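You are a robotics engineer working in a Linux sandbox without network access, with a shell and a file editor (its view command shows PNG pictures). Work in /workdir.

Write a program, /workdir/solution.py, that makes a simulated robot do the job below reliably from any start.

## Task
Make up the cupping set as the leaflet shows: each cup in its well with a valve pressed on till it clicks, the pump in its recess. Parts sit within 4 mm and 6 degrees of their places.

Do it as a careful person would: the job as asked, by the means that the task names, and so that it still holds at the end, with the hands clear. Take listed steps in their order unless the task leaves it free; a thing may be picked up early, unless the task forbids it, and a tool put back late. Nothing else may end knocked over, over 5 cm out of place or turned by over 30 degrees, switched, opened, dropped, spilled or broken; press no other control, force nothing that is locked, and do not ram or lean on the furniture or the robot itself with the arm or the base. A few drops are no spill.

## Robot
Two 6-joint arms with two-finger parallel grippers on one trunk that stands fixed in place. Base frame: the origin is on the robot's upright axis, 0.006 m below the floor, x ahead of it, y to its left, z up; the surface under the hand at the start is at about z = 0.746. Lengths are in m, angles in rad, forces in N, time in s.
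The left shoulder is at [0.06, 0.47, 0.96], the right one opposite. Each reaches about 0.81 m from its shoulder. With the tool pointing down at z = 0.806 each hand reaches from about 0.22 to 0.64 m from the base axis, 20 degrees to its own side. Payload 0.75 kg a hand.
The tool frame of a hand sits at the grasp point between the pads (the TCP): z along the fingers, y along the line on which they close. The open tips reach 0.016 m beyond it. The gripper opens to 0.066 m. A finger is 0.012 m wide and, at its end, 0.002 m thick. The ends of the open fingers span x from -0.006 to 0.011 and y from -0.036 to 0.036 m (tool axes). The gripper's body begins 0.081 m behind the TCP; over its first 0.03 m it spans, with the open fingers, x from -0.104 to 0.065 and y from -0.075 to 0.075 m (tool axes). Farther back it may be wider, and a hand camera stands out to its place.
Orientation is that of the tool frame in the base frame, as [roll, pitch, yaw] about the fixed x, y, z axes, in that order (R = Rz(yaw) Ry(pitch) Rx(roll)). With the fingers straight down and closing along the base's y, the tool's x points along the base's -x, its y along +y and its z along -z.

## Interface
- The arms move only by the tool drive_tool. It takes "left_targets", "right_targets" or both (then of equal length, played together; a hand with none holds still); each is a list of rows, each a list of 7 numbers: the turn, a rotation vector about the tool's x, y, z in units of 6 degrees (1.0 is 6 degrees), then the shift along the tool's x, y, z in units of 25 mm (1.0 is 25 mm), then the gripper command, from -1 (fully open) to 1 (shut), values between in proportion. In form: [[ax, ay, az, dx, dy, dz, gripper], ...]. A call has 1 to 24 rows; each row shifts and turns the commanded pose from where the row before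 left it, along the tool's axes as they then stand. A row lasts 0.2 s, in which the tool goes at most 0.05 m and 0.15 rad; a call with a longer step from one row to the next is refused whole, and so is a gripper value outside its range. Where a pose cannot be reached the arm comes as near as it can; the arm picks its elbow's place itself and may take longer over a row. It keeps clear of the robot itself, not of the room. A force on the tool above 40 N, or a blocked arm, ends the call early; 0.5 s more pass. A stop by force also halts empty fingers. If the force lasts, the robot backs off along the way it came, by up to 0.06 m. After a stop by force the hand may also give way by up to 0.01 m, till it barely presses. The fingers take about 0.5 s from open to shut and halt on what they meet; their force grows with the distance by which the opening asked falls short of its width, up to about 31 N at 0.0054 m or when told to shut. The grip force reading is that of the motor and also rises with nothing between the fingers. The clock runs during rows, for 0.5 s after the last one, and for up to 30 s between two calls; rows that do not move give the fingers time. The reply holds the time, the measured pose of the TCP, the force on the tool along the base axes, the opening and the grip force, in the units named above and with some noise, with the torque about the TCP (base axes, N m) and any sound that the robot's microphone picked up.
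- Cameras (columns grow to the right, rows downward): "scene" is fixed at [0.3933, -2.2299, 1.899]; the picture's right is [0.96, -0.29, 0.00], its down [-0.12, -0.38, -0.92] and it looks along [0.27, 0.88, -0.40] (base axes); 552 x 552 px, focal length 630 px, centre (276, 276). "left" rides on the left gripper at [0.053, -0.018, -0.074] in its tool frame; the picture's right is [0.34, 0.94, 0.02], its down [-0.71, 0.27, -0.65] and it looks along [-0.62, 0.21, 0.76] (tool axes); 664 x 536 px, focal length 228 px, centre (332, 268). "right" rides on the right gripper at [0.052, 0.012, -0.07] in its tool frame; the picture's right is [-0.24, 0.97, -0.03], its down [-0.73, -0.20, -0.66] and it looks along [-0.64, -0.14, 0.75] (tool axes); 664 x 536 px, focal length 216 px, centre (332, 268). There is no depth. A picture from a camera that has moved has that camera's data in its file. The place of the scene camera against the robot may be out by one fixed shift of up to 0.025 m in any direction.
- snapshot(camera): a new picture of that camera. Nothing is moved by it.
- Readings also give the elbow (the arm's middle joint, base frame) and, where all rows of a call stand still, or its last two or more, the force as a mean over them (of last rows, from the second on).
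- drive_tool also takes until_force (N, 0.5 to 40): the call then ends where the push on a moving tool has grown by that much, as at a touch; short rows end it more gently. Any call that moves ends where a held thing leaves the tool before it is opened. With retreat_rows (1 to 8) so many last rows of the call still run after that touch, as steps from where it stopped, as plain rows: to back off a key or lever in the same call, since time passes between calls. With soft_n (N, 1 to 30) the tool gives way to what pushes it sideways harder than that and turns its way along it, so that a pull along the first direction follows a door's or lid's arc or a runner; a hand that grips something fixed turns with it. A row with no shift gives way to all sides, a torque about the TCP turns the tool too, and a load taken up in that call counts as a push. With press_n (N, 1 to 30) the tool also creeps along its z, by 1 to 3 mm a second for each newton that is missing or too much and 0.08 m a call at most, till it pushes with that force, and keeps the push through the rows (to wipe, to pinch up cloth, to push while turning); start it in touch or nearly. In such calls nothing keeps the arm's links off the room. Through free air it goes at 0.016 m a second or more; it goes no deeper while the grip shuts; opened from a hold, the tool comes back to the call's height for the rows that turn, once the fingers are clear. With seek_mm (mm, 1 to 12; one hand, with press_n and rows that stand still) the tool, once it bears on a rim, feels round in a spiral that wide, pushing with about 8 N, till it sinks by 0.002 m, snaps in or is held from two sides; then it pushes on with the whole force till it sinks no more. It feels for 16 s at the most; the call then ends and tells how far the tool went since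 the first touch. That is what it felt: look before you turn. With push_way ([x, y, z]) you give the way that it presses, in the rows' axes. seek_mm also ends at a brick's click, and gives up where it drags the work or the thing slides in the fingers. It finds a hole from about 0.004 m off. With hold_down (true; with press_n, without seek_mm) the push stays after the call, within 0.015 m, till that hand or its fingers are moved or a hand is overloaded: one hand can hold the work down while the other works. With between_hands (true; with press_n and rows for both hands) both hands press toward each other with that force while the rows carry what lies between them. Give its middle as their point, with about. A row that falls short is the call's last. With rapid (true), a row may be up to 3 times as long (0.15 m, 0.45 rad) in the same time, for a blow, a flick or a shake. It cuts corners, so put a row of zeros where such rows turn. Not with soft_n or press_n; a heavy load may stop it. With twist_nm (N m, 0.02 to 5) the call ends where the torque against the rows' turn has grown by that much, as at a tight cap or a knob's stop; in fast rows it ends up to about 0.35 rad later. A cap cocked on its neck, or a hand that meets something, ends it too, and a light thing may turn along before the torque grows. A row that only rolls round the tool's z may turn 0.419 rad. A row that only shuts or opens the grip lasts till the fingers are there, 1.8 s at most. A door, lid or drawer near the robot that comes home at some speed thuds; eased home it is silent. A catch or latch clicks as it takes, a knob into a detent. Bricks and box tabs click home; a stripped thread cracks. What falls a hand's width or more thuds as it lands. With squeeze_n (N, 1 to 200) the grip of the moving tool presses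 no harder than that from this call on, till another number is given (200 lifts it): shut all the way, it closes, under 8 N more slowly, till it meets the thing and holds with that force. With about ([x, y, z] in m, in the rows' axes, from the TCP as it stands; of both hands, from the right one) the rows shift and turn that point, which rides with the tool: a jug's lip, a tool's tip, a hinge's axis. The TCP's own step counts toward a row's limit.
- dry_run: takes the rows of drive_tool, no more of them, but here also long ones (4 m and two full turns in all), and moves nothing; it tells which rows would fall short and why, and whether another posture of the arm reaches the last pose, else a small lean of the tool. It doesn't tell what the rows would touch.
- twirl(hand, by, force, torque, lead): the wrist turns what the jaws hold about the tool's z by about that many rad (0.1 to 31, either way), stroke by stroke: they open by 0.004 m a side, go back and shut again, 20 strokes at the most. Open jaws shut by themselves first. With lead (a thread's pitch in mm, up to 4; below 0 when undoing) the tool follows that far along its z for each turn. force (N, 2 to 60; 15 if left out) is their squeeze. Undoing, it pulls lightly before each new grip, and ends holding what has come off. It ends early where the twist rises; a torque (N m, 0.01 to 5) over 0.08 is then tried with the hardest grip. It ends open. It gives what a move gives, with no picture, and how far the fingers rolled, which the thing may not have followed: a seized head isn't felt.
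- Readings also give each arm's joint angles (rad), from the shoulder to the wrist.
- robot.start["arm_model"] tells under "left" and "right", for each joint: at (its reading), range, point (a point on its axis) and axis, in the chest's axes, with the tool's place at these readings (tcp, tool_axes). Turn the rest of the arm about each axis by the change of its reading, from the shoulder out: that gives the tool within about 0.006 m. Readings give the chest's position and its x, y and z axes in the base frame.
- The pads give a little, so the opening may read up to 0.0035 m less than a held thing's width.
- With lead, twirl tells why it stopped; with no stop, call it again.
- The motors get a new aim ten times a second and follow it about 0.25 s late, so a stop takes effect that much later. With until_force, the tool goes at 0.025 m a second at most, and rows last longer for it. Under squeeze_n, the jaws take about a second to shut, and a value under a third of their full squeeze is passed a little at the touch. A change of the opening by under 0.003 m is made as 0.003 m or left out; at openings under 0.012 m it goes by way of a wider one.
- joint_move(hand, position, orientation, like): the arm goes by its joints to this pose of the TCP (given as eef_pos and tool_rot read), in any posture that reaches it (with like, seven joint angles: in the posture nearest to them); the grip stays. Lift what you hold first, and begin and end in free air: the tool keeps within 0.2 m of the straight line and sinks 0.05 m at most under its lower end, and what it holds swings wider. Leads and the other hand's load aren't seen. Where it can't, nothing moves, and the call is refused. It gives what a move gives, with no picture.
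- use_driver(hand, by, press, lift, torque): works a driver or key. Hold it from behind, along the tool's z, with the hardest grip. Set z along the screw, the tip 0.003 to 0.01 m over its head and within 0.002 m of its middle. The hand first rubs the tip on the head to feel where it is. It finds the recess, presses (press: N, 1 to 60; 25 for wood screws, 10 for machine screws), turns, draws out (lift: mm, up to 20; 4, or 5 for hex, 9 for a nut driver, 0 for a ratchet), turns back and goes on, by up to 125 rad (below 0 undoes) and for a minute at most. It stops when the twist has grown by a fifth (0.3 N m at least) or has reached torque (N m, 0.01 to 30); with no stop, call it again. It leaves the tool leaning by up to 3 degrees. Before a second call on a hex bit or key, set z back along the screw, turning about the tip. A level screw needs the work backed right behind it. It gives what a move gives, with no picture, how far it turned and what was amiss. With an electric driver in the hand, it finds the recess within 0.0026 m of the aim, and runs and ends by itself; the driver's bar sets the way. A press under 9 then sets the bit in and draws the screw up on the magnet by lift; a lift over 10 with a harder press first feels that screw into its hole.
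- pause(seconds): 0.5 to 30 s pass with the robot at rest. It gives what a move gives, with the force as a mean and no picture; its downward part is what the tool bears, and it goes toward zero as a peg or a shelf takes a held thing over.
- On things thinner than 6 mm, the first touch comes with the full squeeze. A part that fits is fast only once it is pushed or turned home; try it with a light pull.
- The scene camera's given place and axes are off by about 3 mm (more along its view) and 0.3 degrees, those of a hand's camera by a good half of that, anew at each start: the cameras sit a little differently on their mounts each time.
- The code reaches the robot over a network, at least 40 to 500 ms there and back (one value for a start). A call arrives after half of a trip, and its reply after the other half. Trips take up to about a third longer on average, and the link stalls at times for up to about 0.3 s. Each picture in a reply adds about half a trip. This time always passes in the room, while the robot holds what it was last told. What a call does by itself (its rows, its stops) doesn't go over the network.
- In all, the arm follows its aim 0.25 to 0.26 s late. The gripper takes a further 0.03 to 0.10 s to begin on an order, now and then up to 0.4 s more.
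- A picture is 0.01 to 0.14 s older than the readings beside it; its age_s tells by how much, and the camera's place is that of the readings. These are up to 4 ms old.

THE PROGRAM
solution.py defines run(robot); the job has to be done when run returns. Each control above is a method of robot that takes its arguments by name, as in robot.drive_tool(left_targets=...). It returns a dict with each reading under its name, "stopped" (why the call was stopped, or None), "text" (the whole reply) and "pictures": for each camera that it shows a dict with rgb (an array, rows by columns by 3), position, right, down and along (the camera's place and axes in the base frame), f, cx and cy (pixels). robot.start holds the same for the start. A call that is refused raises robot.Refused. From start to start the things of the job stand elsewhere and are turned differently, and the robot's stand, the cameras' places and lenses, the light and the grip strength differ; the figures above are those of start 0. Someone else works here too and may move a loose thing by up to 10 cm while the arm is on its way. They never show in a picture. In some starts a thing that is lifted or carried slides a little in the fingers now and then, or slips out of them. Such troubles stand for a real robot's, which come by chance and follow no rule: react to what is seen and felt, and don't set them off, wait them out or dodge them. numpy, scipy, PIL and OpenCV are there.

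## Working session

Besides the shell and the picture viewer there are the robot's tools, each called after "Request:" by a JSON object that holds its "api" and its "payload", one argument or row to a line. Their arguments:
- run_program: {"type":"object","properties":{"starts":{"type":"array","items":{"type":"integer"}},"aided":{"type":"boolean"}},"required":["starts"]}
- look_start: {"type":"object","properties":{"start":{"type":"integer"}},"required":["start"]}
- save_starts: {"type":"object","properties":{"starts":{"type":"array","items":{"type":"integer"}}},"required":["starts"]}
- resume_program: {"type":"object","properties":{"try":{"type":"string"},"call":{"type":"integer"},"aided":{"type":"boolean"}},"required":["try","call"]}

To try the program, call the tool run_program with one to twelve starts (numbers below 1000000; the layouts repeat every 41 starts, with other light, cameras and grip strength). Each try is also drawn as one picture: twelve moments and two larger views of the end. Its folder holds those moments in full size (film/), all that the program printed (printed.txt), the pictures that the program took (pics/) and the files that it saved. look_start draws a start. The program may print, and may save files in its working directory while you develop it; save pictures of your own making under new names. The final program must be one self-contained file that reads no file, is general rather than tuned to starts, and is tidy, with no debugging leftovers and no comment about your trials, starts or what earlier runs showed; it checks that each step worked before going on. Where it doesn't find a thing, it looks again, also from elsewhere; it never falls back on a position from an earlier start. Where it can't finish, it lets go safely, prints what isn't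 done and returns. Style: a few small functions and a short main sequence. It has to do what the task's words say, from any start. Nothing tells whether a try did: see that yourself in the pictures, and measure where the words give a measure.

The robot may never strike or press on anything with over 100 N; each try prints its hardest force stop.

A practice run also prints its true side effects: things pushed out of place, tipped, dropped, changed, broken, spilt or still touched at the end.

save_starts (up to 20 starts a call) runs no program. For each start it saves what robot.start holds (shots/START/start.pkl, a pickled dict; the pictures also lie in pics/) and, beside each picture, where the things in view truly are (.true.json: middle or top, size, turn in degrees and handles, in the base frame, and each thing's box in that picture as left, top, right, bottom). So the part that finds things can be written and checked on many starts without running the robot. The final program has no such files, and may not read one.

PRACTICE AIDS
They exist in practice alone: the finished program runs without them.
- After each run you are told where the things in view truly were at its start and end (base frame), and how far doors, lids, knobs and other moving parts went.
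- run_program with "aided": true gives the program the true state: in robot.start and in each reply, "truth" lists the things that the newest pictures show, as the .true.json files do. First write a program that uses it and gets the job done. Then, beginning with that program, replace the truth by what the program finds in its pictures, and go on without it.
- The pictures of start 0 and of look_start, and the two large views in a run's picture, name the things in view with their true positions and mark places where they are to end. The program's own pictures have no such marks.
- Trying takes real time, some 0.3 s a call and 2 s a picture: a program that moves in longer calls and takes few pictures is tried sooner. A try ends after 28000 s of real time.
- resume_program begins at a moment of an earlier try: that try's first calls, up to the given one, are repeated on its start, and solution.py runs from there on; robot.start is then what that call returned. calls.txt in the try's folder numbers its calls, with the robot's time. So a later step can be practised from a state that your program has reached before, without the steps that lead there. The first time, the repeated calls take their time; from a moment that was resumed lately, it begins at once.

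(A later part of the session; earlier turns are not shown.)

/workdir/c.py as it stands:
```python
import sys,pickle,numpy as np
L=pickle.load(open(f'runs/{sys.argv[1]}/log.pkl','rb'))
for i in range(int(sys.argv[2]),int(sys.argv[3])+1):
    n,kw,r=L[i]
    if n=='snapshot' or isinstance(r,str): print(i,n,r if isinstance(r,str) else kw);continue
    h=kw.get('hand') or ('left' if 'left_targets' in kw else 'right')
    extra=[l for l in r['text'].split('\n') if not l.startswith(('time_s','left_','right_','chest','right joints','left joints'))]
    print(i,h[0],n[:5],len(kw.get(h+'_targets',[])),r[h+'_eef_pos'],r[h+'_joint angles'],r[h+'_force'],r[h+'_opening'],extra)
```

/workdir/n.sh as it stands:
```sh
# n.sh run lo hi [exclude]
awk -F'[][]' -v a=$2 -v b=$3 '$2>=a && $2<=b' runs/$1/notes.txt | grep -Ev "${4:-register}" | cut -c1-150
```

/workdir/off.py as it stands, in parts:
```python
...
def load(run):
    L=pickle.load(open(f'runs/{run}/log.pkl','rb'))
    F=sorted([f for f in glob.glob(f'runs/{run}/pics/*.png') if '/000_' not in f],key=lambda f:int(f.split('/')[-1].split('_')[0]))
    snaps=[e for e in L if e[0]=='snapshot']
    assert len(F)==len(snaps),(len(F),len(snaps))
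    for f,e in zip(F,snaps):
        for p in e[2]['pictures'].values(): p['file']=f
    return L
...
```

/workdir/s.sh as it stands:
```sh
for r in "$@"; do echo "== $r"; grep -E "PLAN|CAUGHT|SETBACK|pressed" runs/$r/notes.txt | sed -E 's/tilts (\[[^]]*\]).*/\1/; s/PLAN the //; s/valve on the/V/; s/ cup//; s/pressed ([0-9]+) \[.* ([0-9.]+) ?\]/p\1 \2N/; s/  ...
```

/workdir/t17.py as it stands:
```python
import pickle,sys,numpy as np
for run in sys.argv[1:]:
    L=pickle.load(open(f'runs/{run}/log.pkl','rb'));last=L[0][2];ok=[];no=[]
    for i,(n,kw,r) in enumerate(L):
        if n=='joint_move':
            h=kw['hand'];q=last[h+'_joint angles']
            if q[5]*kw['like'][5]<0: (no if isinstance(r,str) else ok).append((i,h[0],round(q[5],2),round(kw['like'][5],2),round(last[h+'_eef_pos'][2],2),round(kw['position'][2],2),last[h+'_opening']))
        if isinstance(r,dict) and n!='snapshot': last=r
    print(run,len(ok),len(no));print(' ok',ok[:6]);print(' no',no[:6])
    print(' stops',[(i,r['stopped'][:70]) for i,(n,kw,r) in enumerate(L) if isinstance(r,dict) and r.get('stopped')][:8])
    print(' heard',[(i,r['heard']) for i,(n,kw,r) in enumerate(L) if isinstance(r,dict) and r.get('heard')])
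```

View /tmp/m.png

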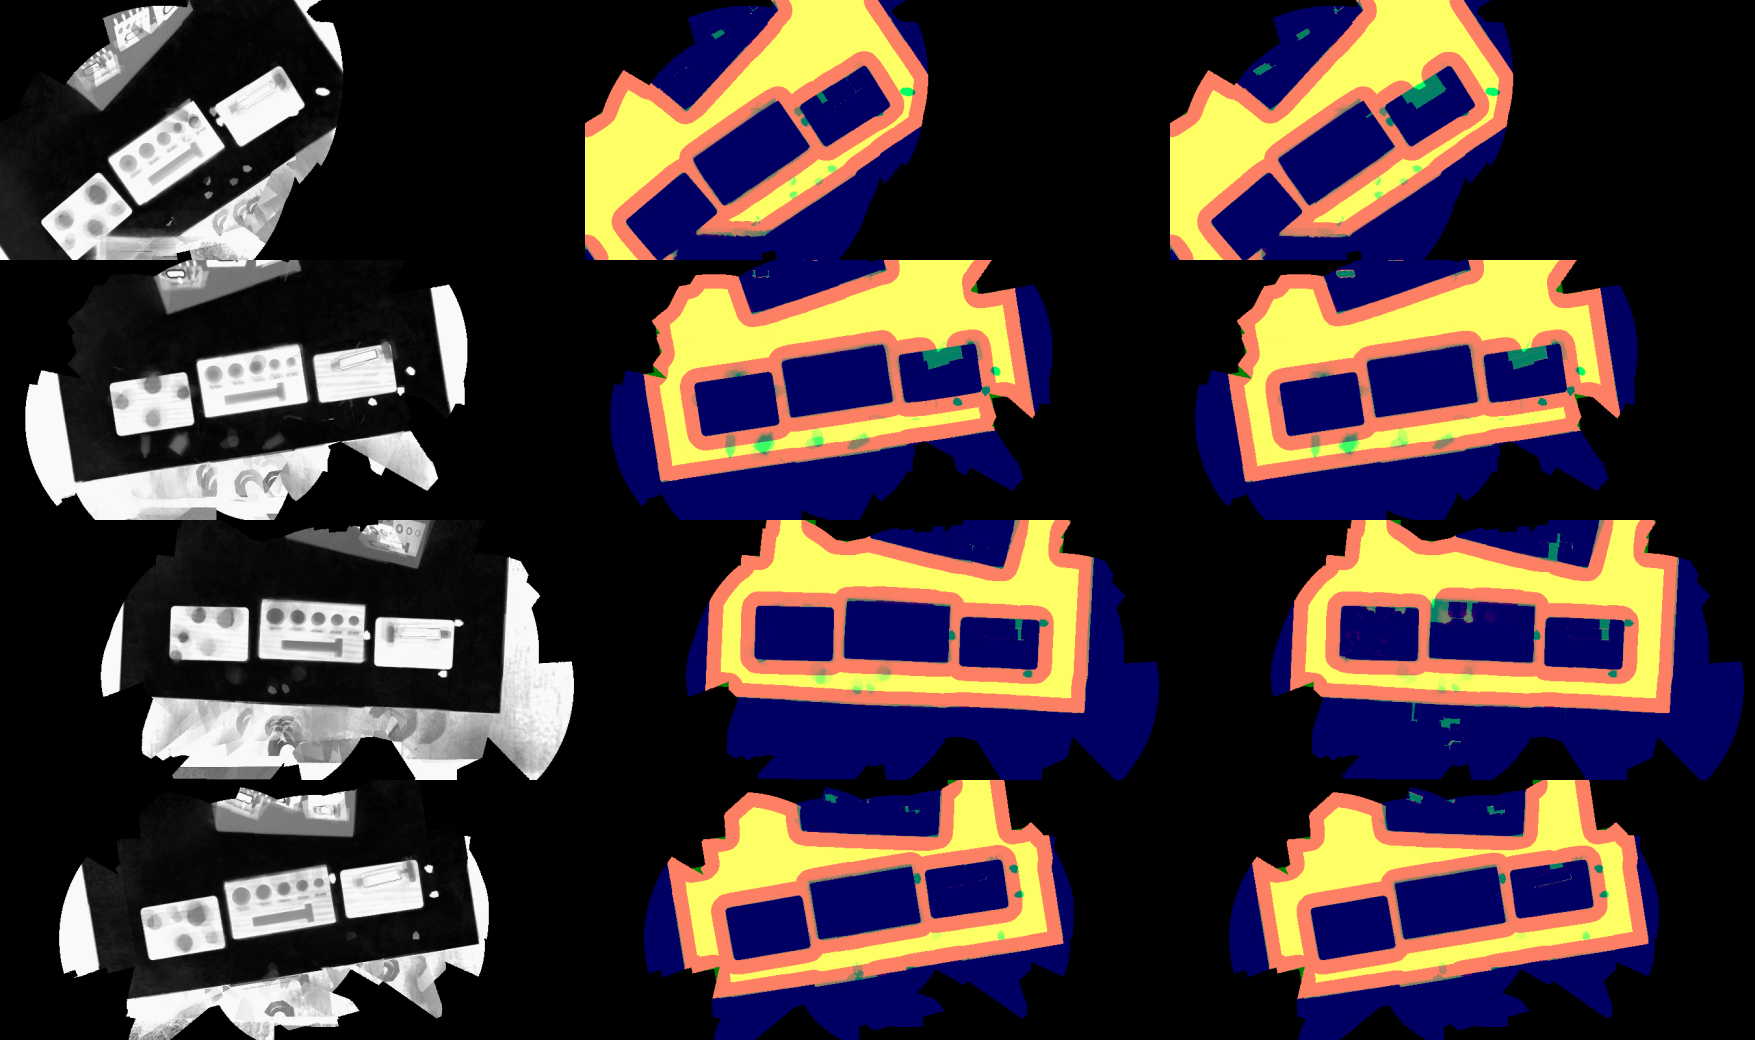

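```bash
cd /workdir && python3 c.py 014_start10 465 467 | cut -c1-200; grep -m1 holder runs/014_start10/notes.txt | cut -c1-80; echo; python3 t17.py 014_start0 | tail -2 | cut -c1-900;  bash s.sh 014_start0 | sed 's/SETBACK it found no way there; nothing moved/REF/g' | cut -c1-2500
```

```text
465 snapshot {'camera': 'left'}
466 l drive 7 [0.2597, 0.0156, 0.7601] [1.126, 1.04, 0.0, 0.92, 0.077, 1.543, 0.091] [0.3, -1.3, 1.2] 0.0157 []
467 l drive 3 [0.2593, 0.0165, 0.7578] [1.126, 1.045, 0.0, 0.92, 0.077, 1.543, 0.091] [-2.0, 4.1, 0.8] 0.0266 ['heard: thud, thud']
[29] holder 12 12 [552.9 -61.1 763.8] [([-11.3, -4.2, 0.3, 46.1, -11.7, 1.2]), (

 stops [(546, 'stopped in row 14 (left hand): the held thing left the tool; the comma'), (1397, 'stopped in row 7 (right hand): the force on the tool passed its limit '), (1402, 'stopped in row 6 (right hand): the force on the tool passed its limit '), (1407, 'stopped in row 6 (right hand): the force on the tool passed its limit '), (1410, 'stopped in row 6 (right hand): the held thing left the tool; the comma')]
 heard [(455, 'snap'), (757, 'snap'), (808, 'snap'), (1244, 'snap'), (1411, 'thud, thud, thud, thud')]
== 014_start0
[51] slim 2.08 left relay [-6, -8];[70] slim 1.63 left relay [48, -42];[82] REF;[87] SETBACK in recover;[92] SETBACK in recover;[97] SETBACK in recover;[97] SETBACK a hand is still full;[102] SETBACK in recover;[106] SETBACK in recover;[110] SETBACK in recover;[110] SETBACK a hand is still full;[114] SETBACK in recover;[118] SETBACK in recover;[122] SETBACK in recover;[122] SETBACK a hand is still full;[126] SETBACK in recover;[130] SETBACK in recover;[134] SETBACK in recover;[134] SETBACK a hand is still full;[138] SETBACK in recover;[153] medium 0.01 left [14, 14];[186] large 0.04 left [7, 7];[198] SETBACK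 the left arm fell short of its aim;[213] SETBACK the large is not where it was expected;[239] broad 0.01 left [14, 14];[272] slim 0.16 right [42, 42];[294] CAUGHT;[299] CAUGHT;[317] small 0.69 left [28, 28];[350] large 0.65 left relay [-33, 56];[360] REF;[365] SETBACK in recover;[370] SETBACK in recover;[389] large 0.02 left [14, 14];[420] V slim 0.44 left [42, 42];[455] p6 17.1N snap;[468] V small 1.87 right relay [-1, -1];[487] V small 1.26 left [-20, 70];[500] REF;[513] V small 1.9 right relay [-1, -1];[532] V small 1.33 left [-20, 70];[543] REF;[546] SETBACK in recover;[559] V medium 1.5 right relay [-1, -1];[578] V medium 1.21 left [-27, 63];[589] REF;[603] V medium 3.06 right relay [0, 0];[624] V medium 1.52 left [-27, 63];[634] REF;[649] SETBACK the valve is not where it was expected;[663] SETBACK the valve is not where it was expected;[677] V broad 0.49 left [-20, 70];[686] REF;[700] V broad 1.35 left [-20, 70];[710] REF;[725] V small 0.39 left [28, 28];[757] p7 20.9N snap;[769] V medium 0.77 left [-20, 70];[789] CAUGHT;[794] CAUGHT;[808] p6 19.7N snap;[821] V large 0.45 left [-20, 70];[833] REF;[845] V large 0.59 left [-20, 70];[855] REF;[868] V broad 0.53 left [-20, 70];[879] REF;[891] V broad 0.25 left [-27, 63];[903] REF;[916] V large 0.85 left [-20, 70];[918] SETBACK the valve is not where it was expected;[931] V broad 0.25 left [-27, 63];[940] SETBACK it f
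```

```bash
cd /workdir && python3 c.py 014_start0 194 199 | cut -c1-220; bash n.sh 014_start0 186 240 | head -20; python3 c.py 014_start0 543 547 | cut -c1-300; bash n.sh 014_start0 1330 1412 | head -30;  python3 c.py 014_start0 1390 1399 | cut -c1-260
```

```text
194 l drive 5 [0.4196, 0.4244, 0.8645] [0.148, 0.113, 0.0, 2.149, -0.061, 0.688, 0.059] [1.2, 0.0, -2.9] 0.0456 []
195 l drive 14 [0.5639, 0.1656, 0.8694] [0.562, 0.801, 0.0, 0.974, -0.061, 1.176, 0.056] [-5.2, 3.1, 0.4] 0.0456 []
196 l drive 5 [0.5564, 0.1703, 0.8257] [0.562, 0.873, 0.0, 0.979, -0.058, 1.173, 0.058] [-1.6, 0.7, 0.7] 0.0456 []
197 snapshot {'camera': 'left'}
198 l drive 12 [0.5499, 0.1761, 0.862] [0.557, 1.136, 0.0, 0.342, -0.047, 1.787, -0.012] [5.4, -3.9, -0.2] 0.0456 []
199 l joint 0 [0.548, 0.1771, 0.8539] [0.557, 1.155, 0.0, 0.333, -0.047, 1.796, -0.012] [-4.0, 3.0, -0.4] 0.0456 []
[186] refine large cup 0.89 0.92 [-0. 0.6 0.4] [0.0, -0.0, 1.0] | true [1, -1, -1] T0
[186] PLAN the large cup 0.04 left final 0.05 tilts [7, 7] [413.9 426.6 790.2] [558.3 171.6 789.2]
[188] refine large cup 0.9 0.9 [-0.1 -0. -0.2] [0.0, -0.0, 1.0] | true [1, -1, -1] T0
[191] at pick [-0.3 -0.5 -0.4] [ 1.2 -0.7 1. ]
[192] shut 0.047 0.05 14.3
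[197] held [(0.45)] 0.23 0.45 [17.4 -9.6 7.5] [-34. 15.3 -13.6] TURNED | true [0, -3, 16] T1
[198] SETBACK the left arm fell short of its aim
[204] held [(0.5)] 0.35 0.5 [-22.7 12. 8.7] [ 37.5 -19.3 -18.1] TURNED | true [7, -6, 12] T40
[206] set down [ 2.5 -0.7 2.9] [0.8 0.6 5.4]
[213] refine large cup 0.27 0.23 [-2.9 2.6 -2. ] [0.06, -0.08, 1.0] | true [4, -8, 8] T91
[213] SETBACK the large cup is not where it was expected
[221] found small cup 0.84 [489.3 336. 754.3] [-0.03, -0.01, 1.0]
[221] found large cup 0.81 [312.3 364. 767.3] [0.81, -0.58, 0.05]
[227] found small cup 0.87 [487.7 335.6 753.8] [0.0, -0.0, 1.0]
[227] found large cup 0.84 [313.3 363.3 768.6] [0.81, -0.58, -0.0]
[227] found slim cup 0.8 [341.9 179. 745.2] [-0.01, -0.0, 1.0]
[233] found broad cup 0.91 [514. 428.7 754. ] [0.01, -0.0, 1.0]
[233] found small cup 0.87 [487.7 335.6 753.8] [0.0, -0.0, 1.0]
[233] found large cup 0.86 [313.5 363.7 769.9] [0.81, -0.59, -0.03]
[233] found slim cup 0.81 [340.1 176.7 744.6] [0.02, 0.04, 1.0]
543 joint_move refused it found no way there; nothing moved
544 l joint 0 [0.373, -0.0326, 0.8541] [1.131, 0.801, 0.0, 1.073, -0.408, 1.061, -1.827] [0.6, -2.0, 0.8] 0.016 []
545 r joint 0 [0.3432, -0.4658, 1.0671] [-0.002, -0.328, 0.0, 1.892, 0.023, 1.459, -0.065] [0.0, -0.3, 0.7] 0.0658 []
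546 l drive 20 [0.356, 0.0656, 0.8] [1.007, 0.859, 0.0, 1.119, -0.175, 1.381, -0.478] [-0.1, -2.0, 0.6] 0.0 ['stopped in row 14 (left hand): the held thing left the tool; the commanded pose is now the measured one']
547 l joint 0 [0.3544, 0.0677, 0.7955] [1.007, 0.866, 0.0, 1.122, -0.173, 1.382, -0.476] [-1.1, 2.6, 0.7] 0.0 []
[1340] pressed 11 [11.9 11. 34. ]
[1341] CAUGHT
[1344] cup [(0.62), (0.62)] [-1.1 -0.6 1.2] | true [0, -1, -15] T1
[1344] held [(0.88), (0.36)] 0.9 0.91 [0. 0.1 0.2] [ 3.4 2.2 -0.2] | true [2, -2, -1] T1
[1346] above [-0. 0.1 8.8] [0.73, 0.95, 0.96, -0.0, 0.49, 0.0]
[1348] lowered True [-0.4 0.4 0.4] [-0.7 -1.5 0.9]
[1350] cup [(0.75), (0.83)] [-0. -2.1 1.6] | true [2, -2, -1] T1
[1350] held [(0.87), (0.16)] 0.88 0.88 [ 0.2 0.1 -0.1] [ 3.8 1.6 -0.2] | true [1, -2, -1] T1
[1350] offset [1. 0.2]
[1362] pressed 12 [10.4 10. 36.5]
[1363] CAUGHT
[1366] cup [(0.68), (0.58)] [-1.8 -1.1 -0.6] | true [1, 0, -15] T3
[1366] held [(0.9), (0.48)] 0.92 0.92 [0.1 0.2 0.1] [ 0.6 -0.3 -0. ] | true [2, -1, -1] T3
[1368] above [ 0.6 1.7 14. ] [0.74, 0.96, 0.95, 0.01, 0.5, -0.01]
[1369] lowered False [ 3.8 1.9 13.8] [-0.8 -1.3 7.7]
[1369] CAUGHT
[1372] cup [(0.71), (0.28)] [-1. -0.1 0.7] | true [-3, -5, -13] T4
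[1372] held [(0.9), (0.4)] 0.91 0.91 [-0.4 -0. 0. ] [ 6. 2.5 -0.2] | true [2, -2, -1] T4
[1373] above [ 0.1 1. 12.1] [0.74, 0.95, 0.96, 0.0, 0.49, 0.0]
[1374] lowered False [ 2.2 2.1 12.2] [-1.6 0. 6.6]
[1374] CAUGHT
[1377] cup [(0.57), (0.59)] [0.6 0.9 0.2] | true [1, -1, -14] T3
[1377] held [(0.9), (0.32)] 0.91 0.91 [ 0.3 -0. -0.1] [-0. -1.1 -0. ] | true [2, -1, -1] T3
[1379] above [ 0.9 -0.3 13. ] [0.73, 0.96, 0.94, 0.01, 0.5, -0.02]
[1380] lowered False [ 2.1 1.1 12.7] [-3.7 -2.9 6.1]
[1380] CAUGHT
[1383] cup [(0.72), (0.31)] [ 0.5 -0.8 0.3] | true [-2, -4, -13] T3
[1383] held [(0.9), (0.36)] 0.91 0.91 [-0.6 -0.1 0. ] [ 0.1 -1. -0. ] | true [1, -2, 0] T3
[1384] above [ 0.3 -0.2 13.4] [0.73, 0.96, 0.93, 0.01, 0.52, -0.01]
[1385] lowered False [ 2.7 2.1 12.8] [-0.1 -1.9 7.3]
1390 l drive 1 [0.4484, 0.098, 0.8699] [0.789, 0.44, 0.0, 2.049, 0.171, -0.41, 0.665] [-1.1, -0.1, -1.2] 0.0658 []
1391 l joint 0 [0.3458, 0.4757, 1.0562] [0.017, -0.302, 0.0, 1.904, -0.056, 1.45, 0.052] [0.6, 0.5, -2.5] 0.0658 []
1392 r drive 5 [0.5787, -0.0012, 0.9291] [0.731, 0.831, 0.0, 0.899, 0.019, 0.627, -0.07] [2.0, 1.4, -1.4] 0.0157 []
1393 r drive 1 [0.5788, -0.0011, 0.9302] [0.731, 0.829, 0.0, 0.901, 0.021, 0.625, -0.07] [6.0, 4.4, 0.1] 0.0157 []
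1394 r joint 0 [0.4303, -0.2572, 0.8377] [0.525, 0.26, 0.0, 2.381, 0.024, -0.335, -0.054] [1.9, 1.4, -1.9] 0.0157 []
1395 r drive 5 [0.4302, -0.2587, 0.823] [0.527, 0.305, 0.0, 2.374, 0.056, -0.356, -0.079] [-0.5, 1.7, 22.1] 0.0157 []
1396 snapshot {'camera': 'right'}
1397 r drive 10 [0.4341, -0.2564, 0.8174] [0.525, 0.344, 0.0, 2.375, 0.037, -0.429, -0.066] [-2.0, -1.9, 5.4] 0.0157 ['stops so far: 1, the hardest at 44 N', 'stopped in row 7 (right hand): the force on the tool passed its limit at 44 N (the readings are from 
1398 l joint 0 [0.3457, 0.4761, 1.0565] [0.017, -0.302, 0.0, 1.902, -0.056, 1.45, 0.052] [0.2, -0.3, 1.1] 0.0658 ['stops so far: 1, the hardest at 44 N']
1399 r joint 0 [0.4341, -0.2564, 0.8174] [0.525, 0.344, 0.0, 2.374, 0.037, -0.429, -0.068] [-0.5, -0.1, 5.5] 0.0157 ['stops so far: 1, the hardest at 44 N']
```

```bash
cd /workdir && bash n.sh 014_start0 1244 1310 xxx | head -50; grep -n "CONFIRM" runs/014_start13/notes.txt | tail -8 | cut -c1-120; grep -B3 "CONFIRM the pump" runs/014_start13/notes.txt | cut -c1-150 | head -20
```

```text
[1244] pressed 7 [ 5.9 -3. 18.7] snap
[1250] register left 0.68 [-1.3 -0.5 -0.2]
[1250] register right 0.62 [-0.9 0.5 -0.3]
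[1250] refine valve 0.98 0.95 [-0.1 0.7 -0.6] [0.01, -0.0, 1.0] | true [1, -2, -1] T0
[1250] CONFIRM the valve on the large cup [0.7 0.6]
[1257] refine valve 0.91 0.9 [-5.6 2.2 -1. ] [0.88, -0.48, 0.07] | true [1, -2, -1] T90
[1257] PLAN the valve on the broad cup 0.65 left final 0.017 tilts [-20, 70] [342.7 298.5 761.1] [537.3 245.5 825. ]
[1259] refine valve 0.91 0.94 [-0.2 0.1 -0.8] [0.87, -0.49, 0.07] | true [0, -2, -2] T90
[1262] at pick [ 0.2 -0.3 0.4] [0. 1.1 4.8]
[1263] shut 0.0157 0.017 30.8
[1267] SETBACK it found no way there; nothing moved
[1271] held [(0.92)] 0.79 0.92 [ 0.9 1.1 -4.9] [-3.4 -1.5 15.8] TURNED | true [2, -2, -3] T90
[1273] set down [0.8 0.2 3.2] [-9.9 8.5 12.4]
[1280] register left 0.67 [-0.3 -0.1 0.2]
[1280] register right 0.68 [-0.9 -0.3 0.3]
[1280] refine pump 0.77 0.82 [ 0.8 -0.2 0.1] [0.16, -0.99, -0.01] | true [1, -1, -1] T0
[1280] CONFIRM the pump [1.2 1.1]
[1280] refine valve 0.88 0.94 [ 7.1 -0.3 -4.4] [0.0, -0.0, 1.0] | true [6, -2, -5] T0
[1280] CONFIRM the valve on the slim cup [7.3 4.4]
[1280] refine valve 0.97 0.96 [-0.4 -1. -0.5] [-0.03, -0.0, 1.0] | true [1, -2, -1] T0
[1280] CONFIRM the valve on the small cup [1.3 0.5]
[1280] refine valve 0.98 0.97 [ 1.2 -1. -0.5] [-0.04, -0.0, 1.0] | true [1, -3, -1] T0
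[1280] CONFIRM the valve on the medium cup [1.2 0.5]
[1280] refine valve 0.98 0.96 [ 0.5 1.1 -0.4] [-0.04, -0.01, 1.0] | true [1, -2, -1] T0
[1280] CONFIRM the valve on the large cup [1. 0.5]
[1280] refine slim cup 0.71 0.7 [ 2.7 -2. 1.3] [-0.07, 0.03, 1.0] | true [0, -3, 0] T0
[1280] CONFIRM the slim cup [1.4 3.8]
[1280] refine broad cup 0.83 0.75 [-1.4 -0.5 0.4] [0.01, -0.01, 1.0] | true [0, -2, 0] T0
[1280] CONFIRM the broad cup [1.2 0.2]
[1285] refine valve 0.97 0.97 [-5.2 -0.1 3.2] [-0.02, -0.01, 1.0] | true [1, -2, -2] T0
[1285] PLAN the valve on the slim cup 0.42 right final 0.017 tilts [42, 42] [580.5 -0.1 826.9] [579. -0.2 828.2]
[1287] refine valve 0.98 1.0 [ 0.3 -0.3 0.1] [-0.02, -0.01, 1.0] | true [1, -2, -2] T0
[1292] at pick [-0.7 -0.9 -2.4] [ 0.8 1.3 -1.1]
[1293] shut 0.0157 0.017 31.3
[1296] held [(0.9)] 0.9 0.91 [1.7 1.1 1.9] [11.6 6. -1.6] | true [2, -2, -2] T1
[1302] register right 0.65 [-0.3 0.5 1.1]
[1302] register left 0.64 [-0.9 -0.2 -0.4]
[1302] cup [(0.64), (0.62)] [-0.3 -0.2 0.3] | true [1, -4, -16] T1
[1302] held [(0.9), (0.48)] 0.91 0.92 [ 0.5 0.4 -0.1] [ 4. 1.4 -0.2] | true [1, -2, -1] T1
[1303] above [ 0.2 -0.9 10.8] [0.73, 0.96, 0.95, 0.0, 0.51, -0.01]
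[1305] lowered True [1.1 1.2 4.5] [-2.8 -3. 0.8]
[1307] register right 0.63 [-0. 0.3 1.2]
[1307] register left 0.65 [-1. -0.2 -0.4]
[1307] cup [(0.67), (0.77)] [-0.1 0.9 1.1] | true [0, -3, -5] T1
[1307] held [(0.92), (0.44)] 0.94 0.94 [ 0. -0.2 -0.5] [ 4.1 2.1 -0.1] | true [1, -2, -1] T1
[1307] offset [1.1 3.3]
570:[1375] CONFIRM the medium cup [1.2 0. ]
572:[1375] CONFIRM the large cup [0.9 0.5]
574:[1375] CONFIRM the broad cup [1.7 0.3]
764:[1842] CONFIRM the valve on the slim cup [0.2 1. ]
766:[1842] CONFIRM the small cup [0.5 0.5]
768:[1842] CONFIRM the medium cup [0.9 0.1]
770:[1842] CONFIRM the large cup [0.9 0.2]
772:[1842] CONFIRM the broad cup [1.3 0.1]
[820] register right 0.68 [-0.4 -0.7 -0.2]
[820] register left 0.66 [ 0.1 -1.1 0.2]
[820] refine pump 0.76 0.74 [ 0.7 -2.1 -2.5] [0.16, -0.98, 0.08] | true [-2, -1, 3] T5
[820] CONFIRM the pump [ 2.2 11.5]
--
[851] register left 0.65 [ 0.2 -0.6 -0. ]
[851] register right 0.62 [ 0.1 0.2 -0.1]
[851] refine pump 0.79 0.72 [-0.5 0.7 0.6] [0.16, -0.99, -0.01] | true [-2, 0, 3] T0
[851] CONFIRM the pump [1.9 1.8]
[857] register left 0.76 [ 0.7 0.3 -0. ]
[857] register right 0.72 [-0.2 -0.8 0.3]
[857] refine pump 0.76 0.72 [ 2.7 6.9 -11.4] [0.12, -0.99, 0.09] | true [-2, 7, 1] T0
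[857] CONFIRM the pump [ 8. 11.4]
```

```bash
cd /workdir && cat > t20.py <<'E'
import pickle,sys,glob,numpy as np
for d in sorted(glob.glob('runs/01[0-3]*')) if len(sys.argv)<2 else ['runs/'+a for a in sys.argv[1:]]:
    L=pickle.load(open(f'{d}/log.pkl','rb'));last=L[0][2];n_=0
    for i,(n,kw,r) in enumerate(L):
        if n=='drive_tool' and isinstance(r,dict):
            h='left' if 'left_targets' in kw else 'right';a=last[h+'_joint angles'];b=r[h+'_joint angles']
            if a[5]*b[5]<0: n_+=1
            if r['stopped'] or 'short' in r['text']: print(d,i,len(kw[h+'_targets']),a,b,r['stopped'],[l for l in r['text'].split('\n') if 'short' in l and l!=r['stopped']])
        if isinstance(r,dict) and n!='snapshot': last=r
    print(d,'crossings',n_)
E
python3 t20.py | cut -c1-700; grep -h -A1 "offset" runs/012_start3/notes.txt runs/013_start29/notes.txt | grep -v '^--' | paste - - | cut -c1-120
```

```text
runs/010_start12 crossings 0
runs/011_start12 crossings 0
runs/011_start3 crossings 2
runs/012_start12 crossings 20
runs/012_start3 583 8 [0.927, 0.97, 0.0, 1.037, 0.016, 0.918, -0.131] [0.925, 0.89, 0.0, 1.021, 0.021, 1.014, -0.124] stopped in row 7 (right hand): the held thing left the tool; the commanded pose is now the measured one []
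runs/012_start3 crossings 28
runs/013_start0 58 7 [0.129, 0.339, 0.0, 2.939, 0.002, -0.986, 0.075] [0.129, 0.494, 0.0, 2.909, -0.002, -1.115, 0.087] None ["left hand out of reach, approached as far as the arm can: row 4 (row 4: the arm would meet the robot's body; short by 0.005 m and 0.0 rad)"]
runs/013_start0 59 5 [0.129, 0.494, 0.0, 2.909, -0.002, -1.115, 0.087] [0.131, 0.496, 0.0, 2.909, -0.007, -1.119, 0.089] None ["left hand out of reach, approached as far as the arm can: row 2 (row 2: the arm would meet the robot's body; short by 0.005 m and 0.0 rad)"]
runs/013_start0 crossings 1
runs/013_start13 crossings 6
runs/013_start29 597 22 [0.326, 0.367, 0.0, 2.164, -0.019, -0.379, 0.091] [0.442, 0.332, 0.0, 2.044, -0.201, -0.005, -0.264] None ["left hand out of reach, approached as far as the arm can: row 7 (row 7: the arm can't take that pose from this posture; short by 0.006 m and 0.052 rad)"]
runs/013_start29 crossings 8
[81] offset [ 2.1 -0.6 1.7]	[86] register left 0.85 [ 0.3 -0. 0.2]
[115] offset [2.6 4.5 3.5]	[120] register left 0.76 [ 0.3 -0.1 0. ]
[167] offset [ 0.9 13.8 5.6]	[170] above [ 1.7 -0.3 15.7] [0.66, 0.92, 1.13, -0.0, 0.42, -0.08]
[174] offset [2.4 2.7 1.7]	[179] register right 0.64 [0.4 0.4 0.2]
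[224] offset [ 1.9 10.2 2. ]	[224] CAUGHT
[234] offset [ 1.2 11.9 0.5]	[234] CAUGHT
[242] offset [3.8 0.2 4.6]	[247] register right 0.69 [0. 0.3 0.2]
[292] offset [ 1.3 0.2 10.2]	[297] register right 0.69 [ 0.2 -0.2 0.5]
[324] offset [ 0.6 -0.8 1.2]	[328] pressed 4 [ 5.7 4.9 15.2] snap
[382] offset [2.6 0.8 1. ]	[390] pressed 8 [ 5.5 -3.9 20.5] snap
[440] offset [1.4 1.4 1.6]	[447] pressed 7 [ 4.2 3.9 18.9] snap
[483] offset [0.1 0. 2.1]	[486] pressed 3 [ 0.7 -0.3 9. ] snap
[519] offset [ 1.5 12.4 0.9]	[522] above [-0.6 0.4 10.4] [0.53, 0.64, 1.81, -0.0, -0.33, -0.01]
[526] offset [ 0.5 -0.1 0.6]	[531] pressed 5 [ 1.3 1.2 15.7] snap
[563] offset [3.9 9.2 0.8]	[563] SETBACK the pump does not go in
[619] offset [ 4.5 -3.1 2.8]	[619] CAUGHT
[629] offset [5.7 2.6 2.5]	[629] CAUGHT
[637] offset [ 1.7 10.2 1. ]	[640] above [ 1.3 1.3 17.7] [0.63, 1.0, 0.92, 0.47, 1.03, -1.0]
[644] offset [ 3.1 -3.3 2.8]	[649] register right 0.6 [-0.5 -0.3 -0.2]
[677] offset [2.2 3. 0.5]	[682] register right 0.51 [-0.6 -0.4 -0.2]
[255] offset [1.4 0.5]	[258] pressed 3 [ 1.9 -1.7 12.5] snap
[333] offset [1.8 0.3]	[337] pressed 4 [ 1.3 -1.3 11.6] snap
[391] offset [1.2 0.4]	[397] pressed 6 [ 0.7 1.1 16.7] snap
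[474] offset [3.6 3. ]	[481] pressed 7 [ 4.3 -1.6 15. ] snap
[585] offset [1. 0.5]	[588] pressed 3 [ 0.9 -1.3 10.5] snap
```

```bash
cd /workdir && cat runs/014*/notes.txt | grep -E "held \[\(.*\), \(" | grep -c . ; cat runs/014*/notes.txt | grep -E "held \[\(.*\), \(" | awk '{ if ($5<0.66 || /TURNED/) print }' | cut -c1-130 | head -50
```

```text
100
[797] held [(0.82), (0.97)] 0.79 0.88 [-2.7 1.3 0.1] [ 9. -3.6 -0.7] TURNED | true [2, -2, -1] T15
[1010] held [(0.86), (0.83)] 0.67 0.84 [ 0.2 -0.6 -6.9] [-0.1 0.1 3.7] TURNED | true [0, -1, -1] T5
[67] held [(0.78), (0.87)] 0.71 0.81 [ 1. -1.1 0.2] [-3.2 3. -0.1] TURNED | true [-1, -1, 4] T5
[472] held [(0.84), (0.79)] 0.66 0.88 [-6.3 -4. -0.1] [10.1 7.5 -1.7] TURNED | true [-1, -2, 3] T15
[481] held [(0.93), (0.56)] 0.85 0.92 [1.1 1.3 0.5] [-5. -3.7 -0.3] TURNED | true [-1, -1, 4] T1
[1618] held [(0.83), (0.77)] 0.5 0.79 [-0.1 -0.2 -4.7] [0.1 0.1 2.7] TURNED | true [-3, -2, -1] T3
[2242] held [(0.85), (0.32)] 0.58 0.59 [-0.1 -0.3 -0. ] [-4.6 4.4 -0.3] | true [-2, -2, -1] T0
```

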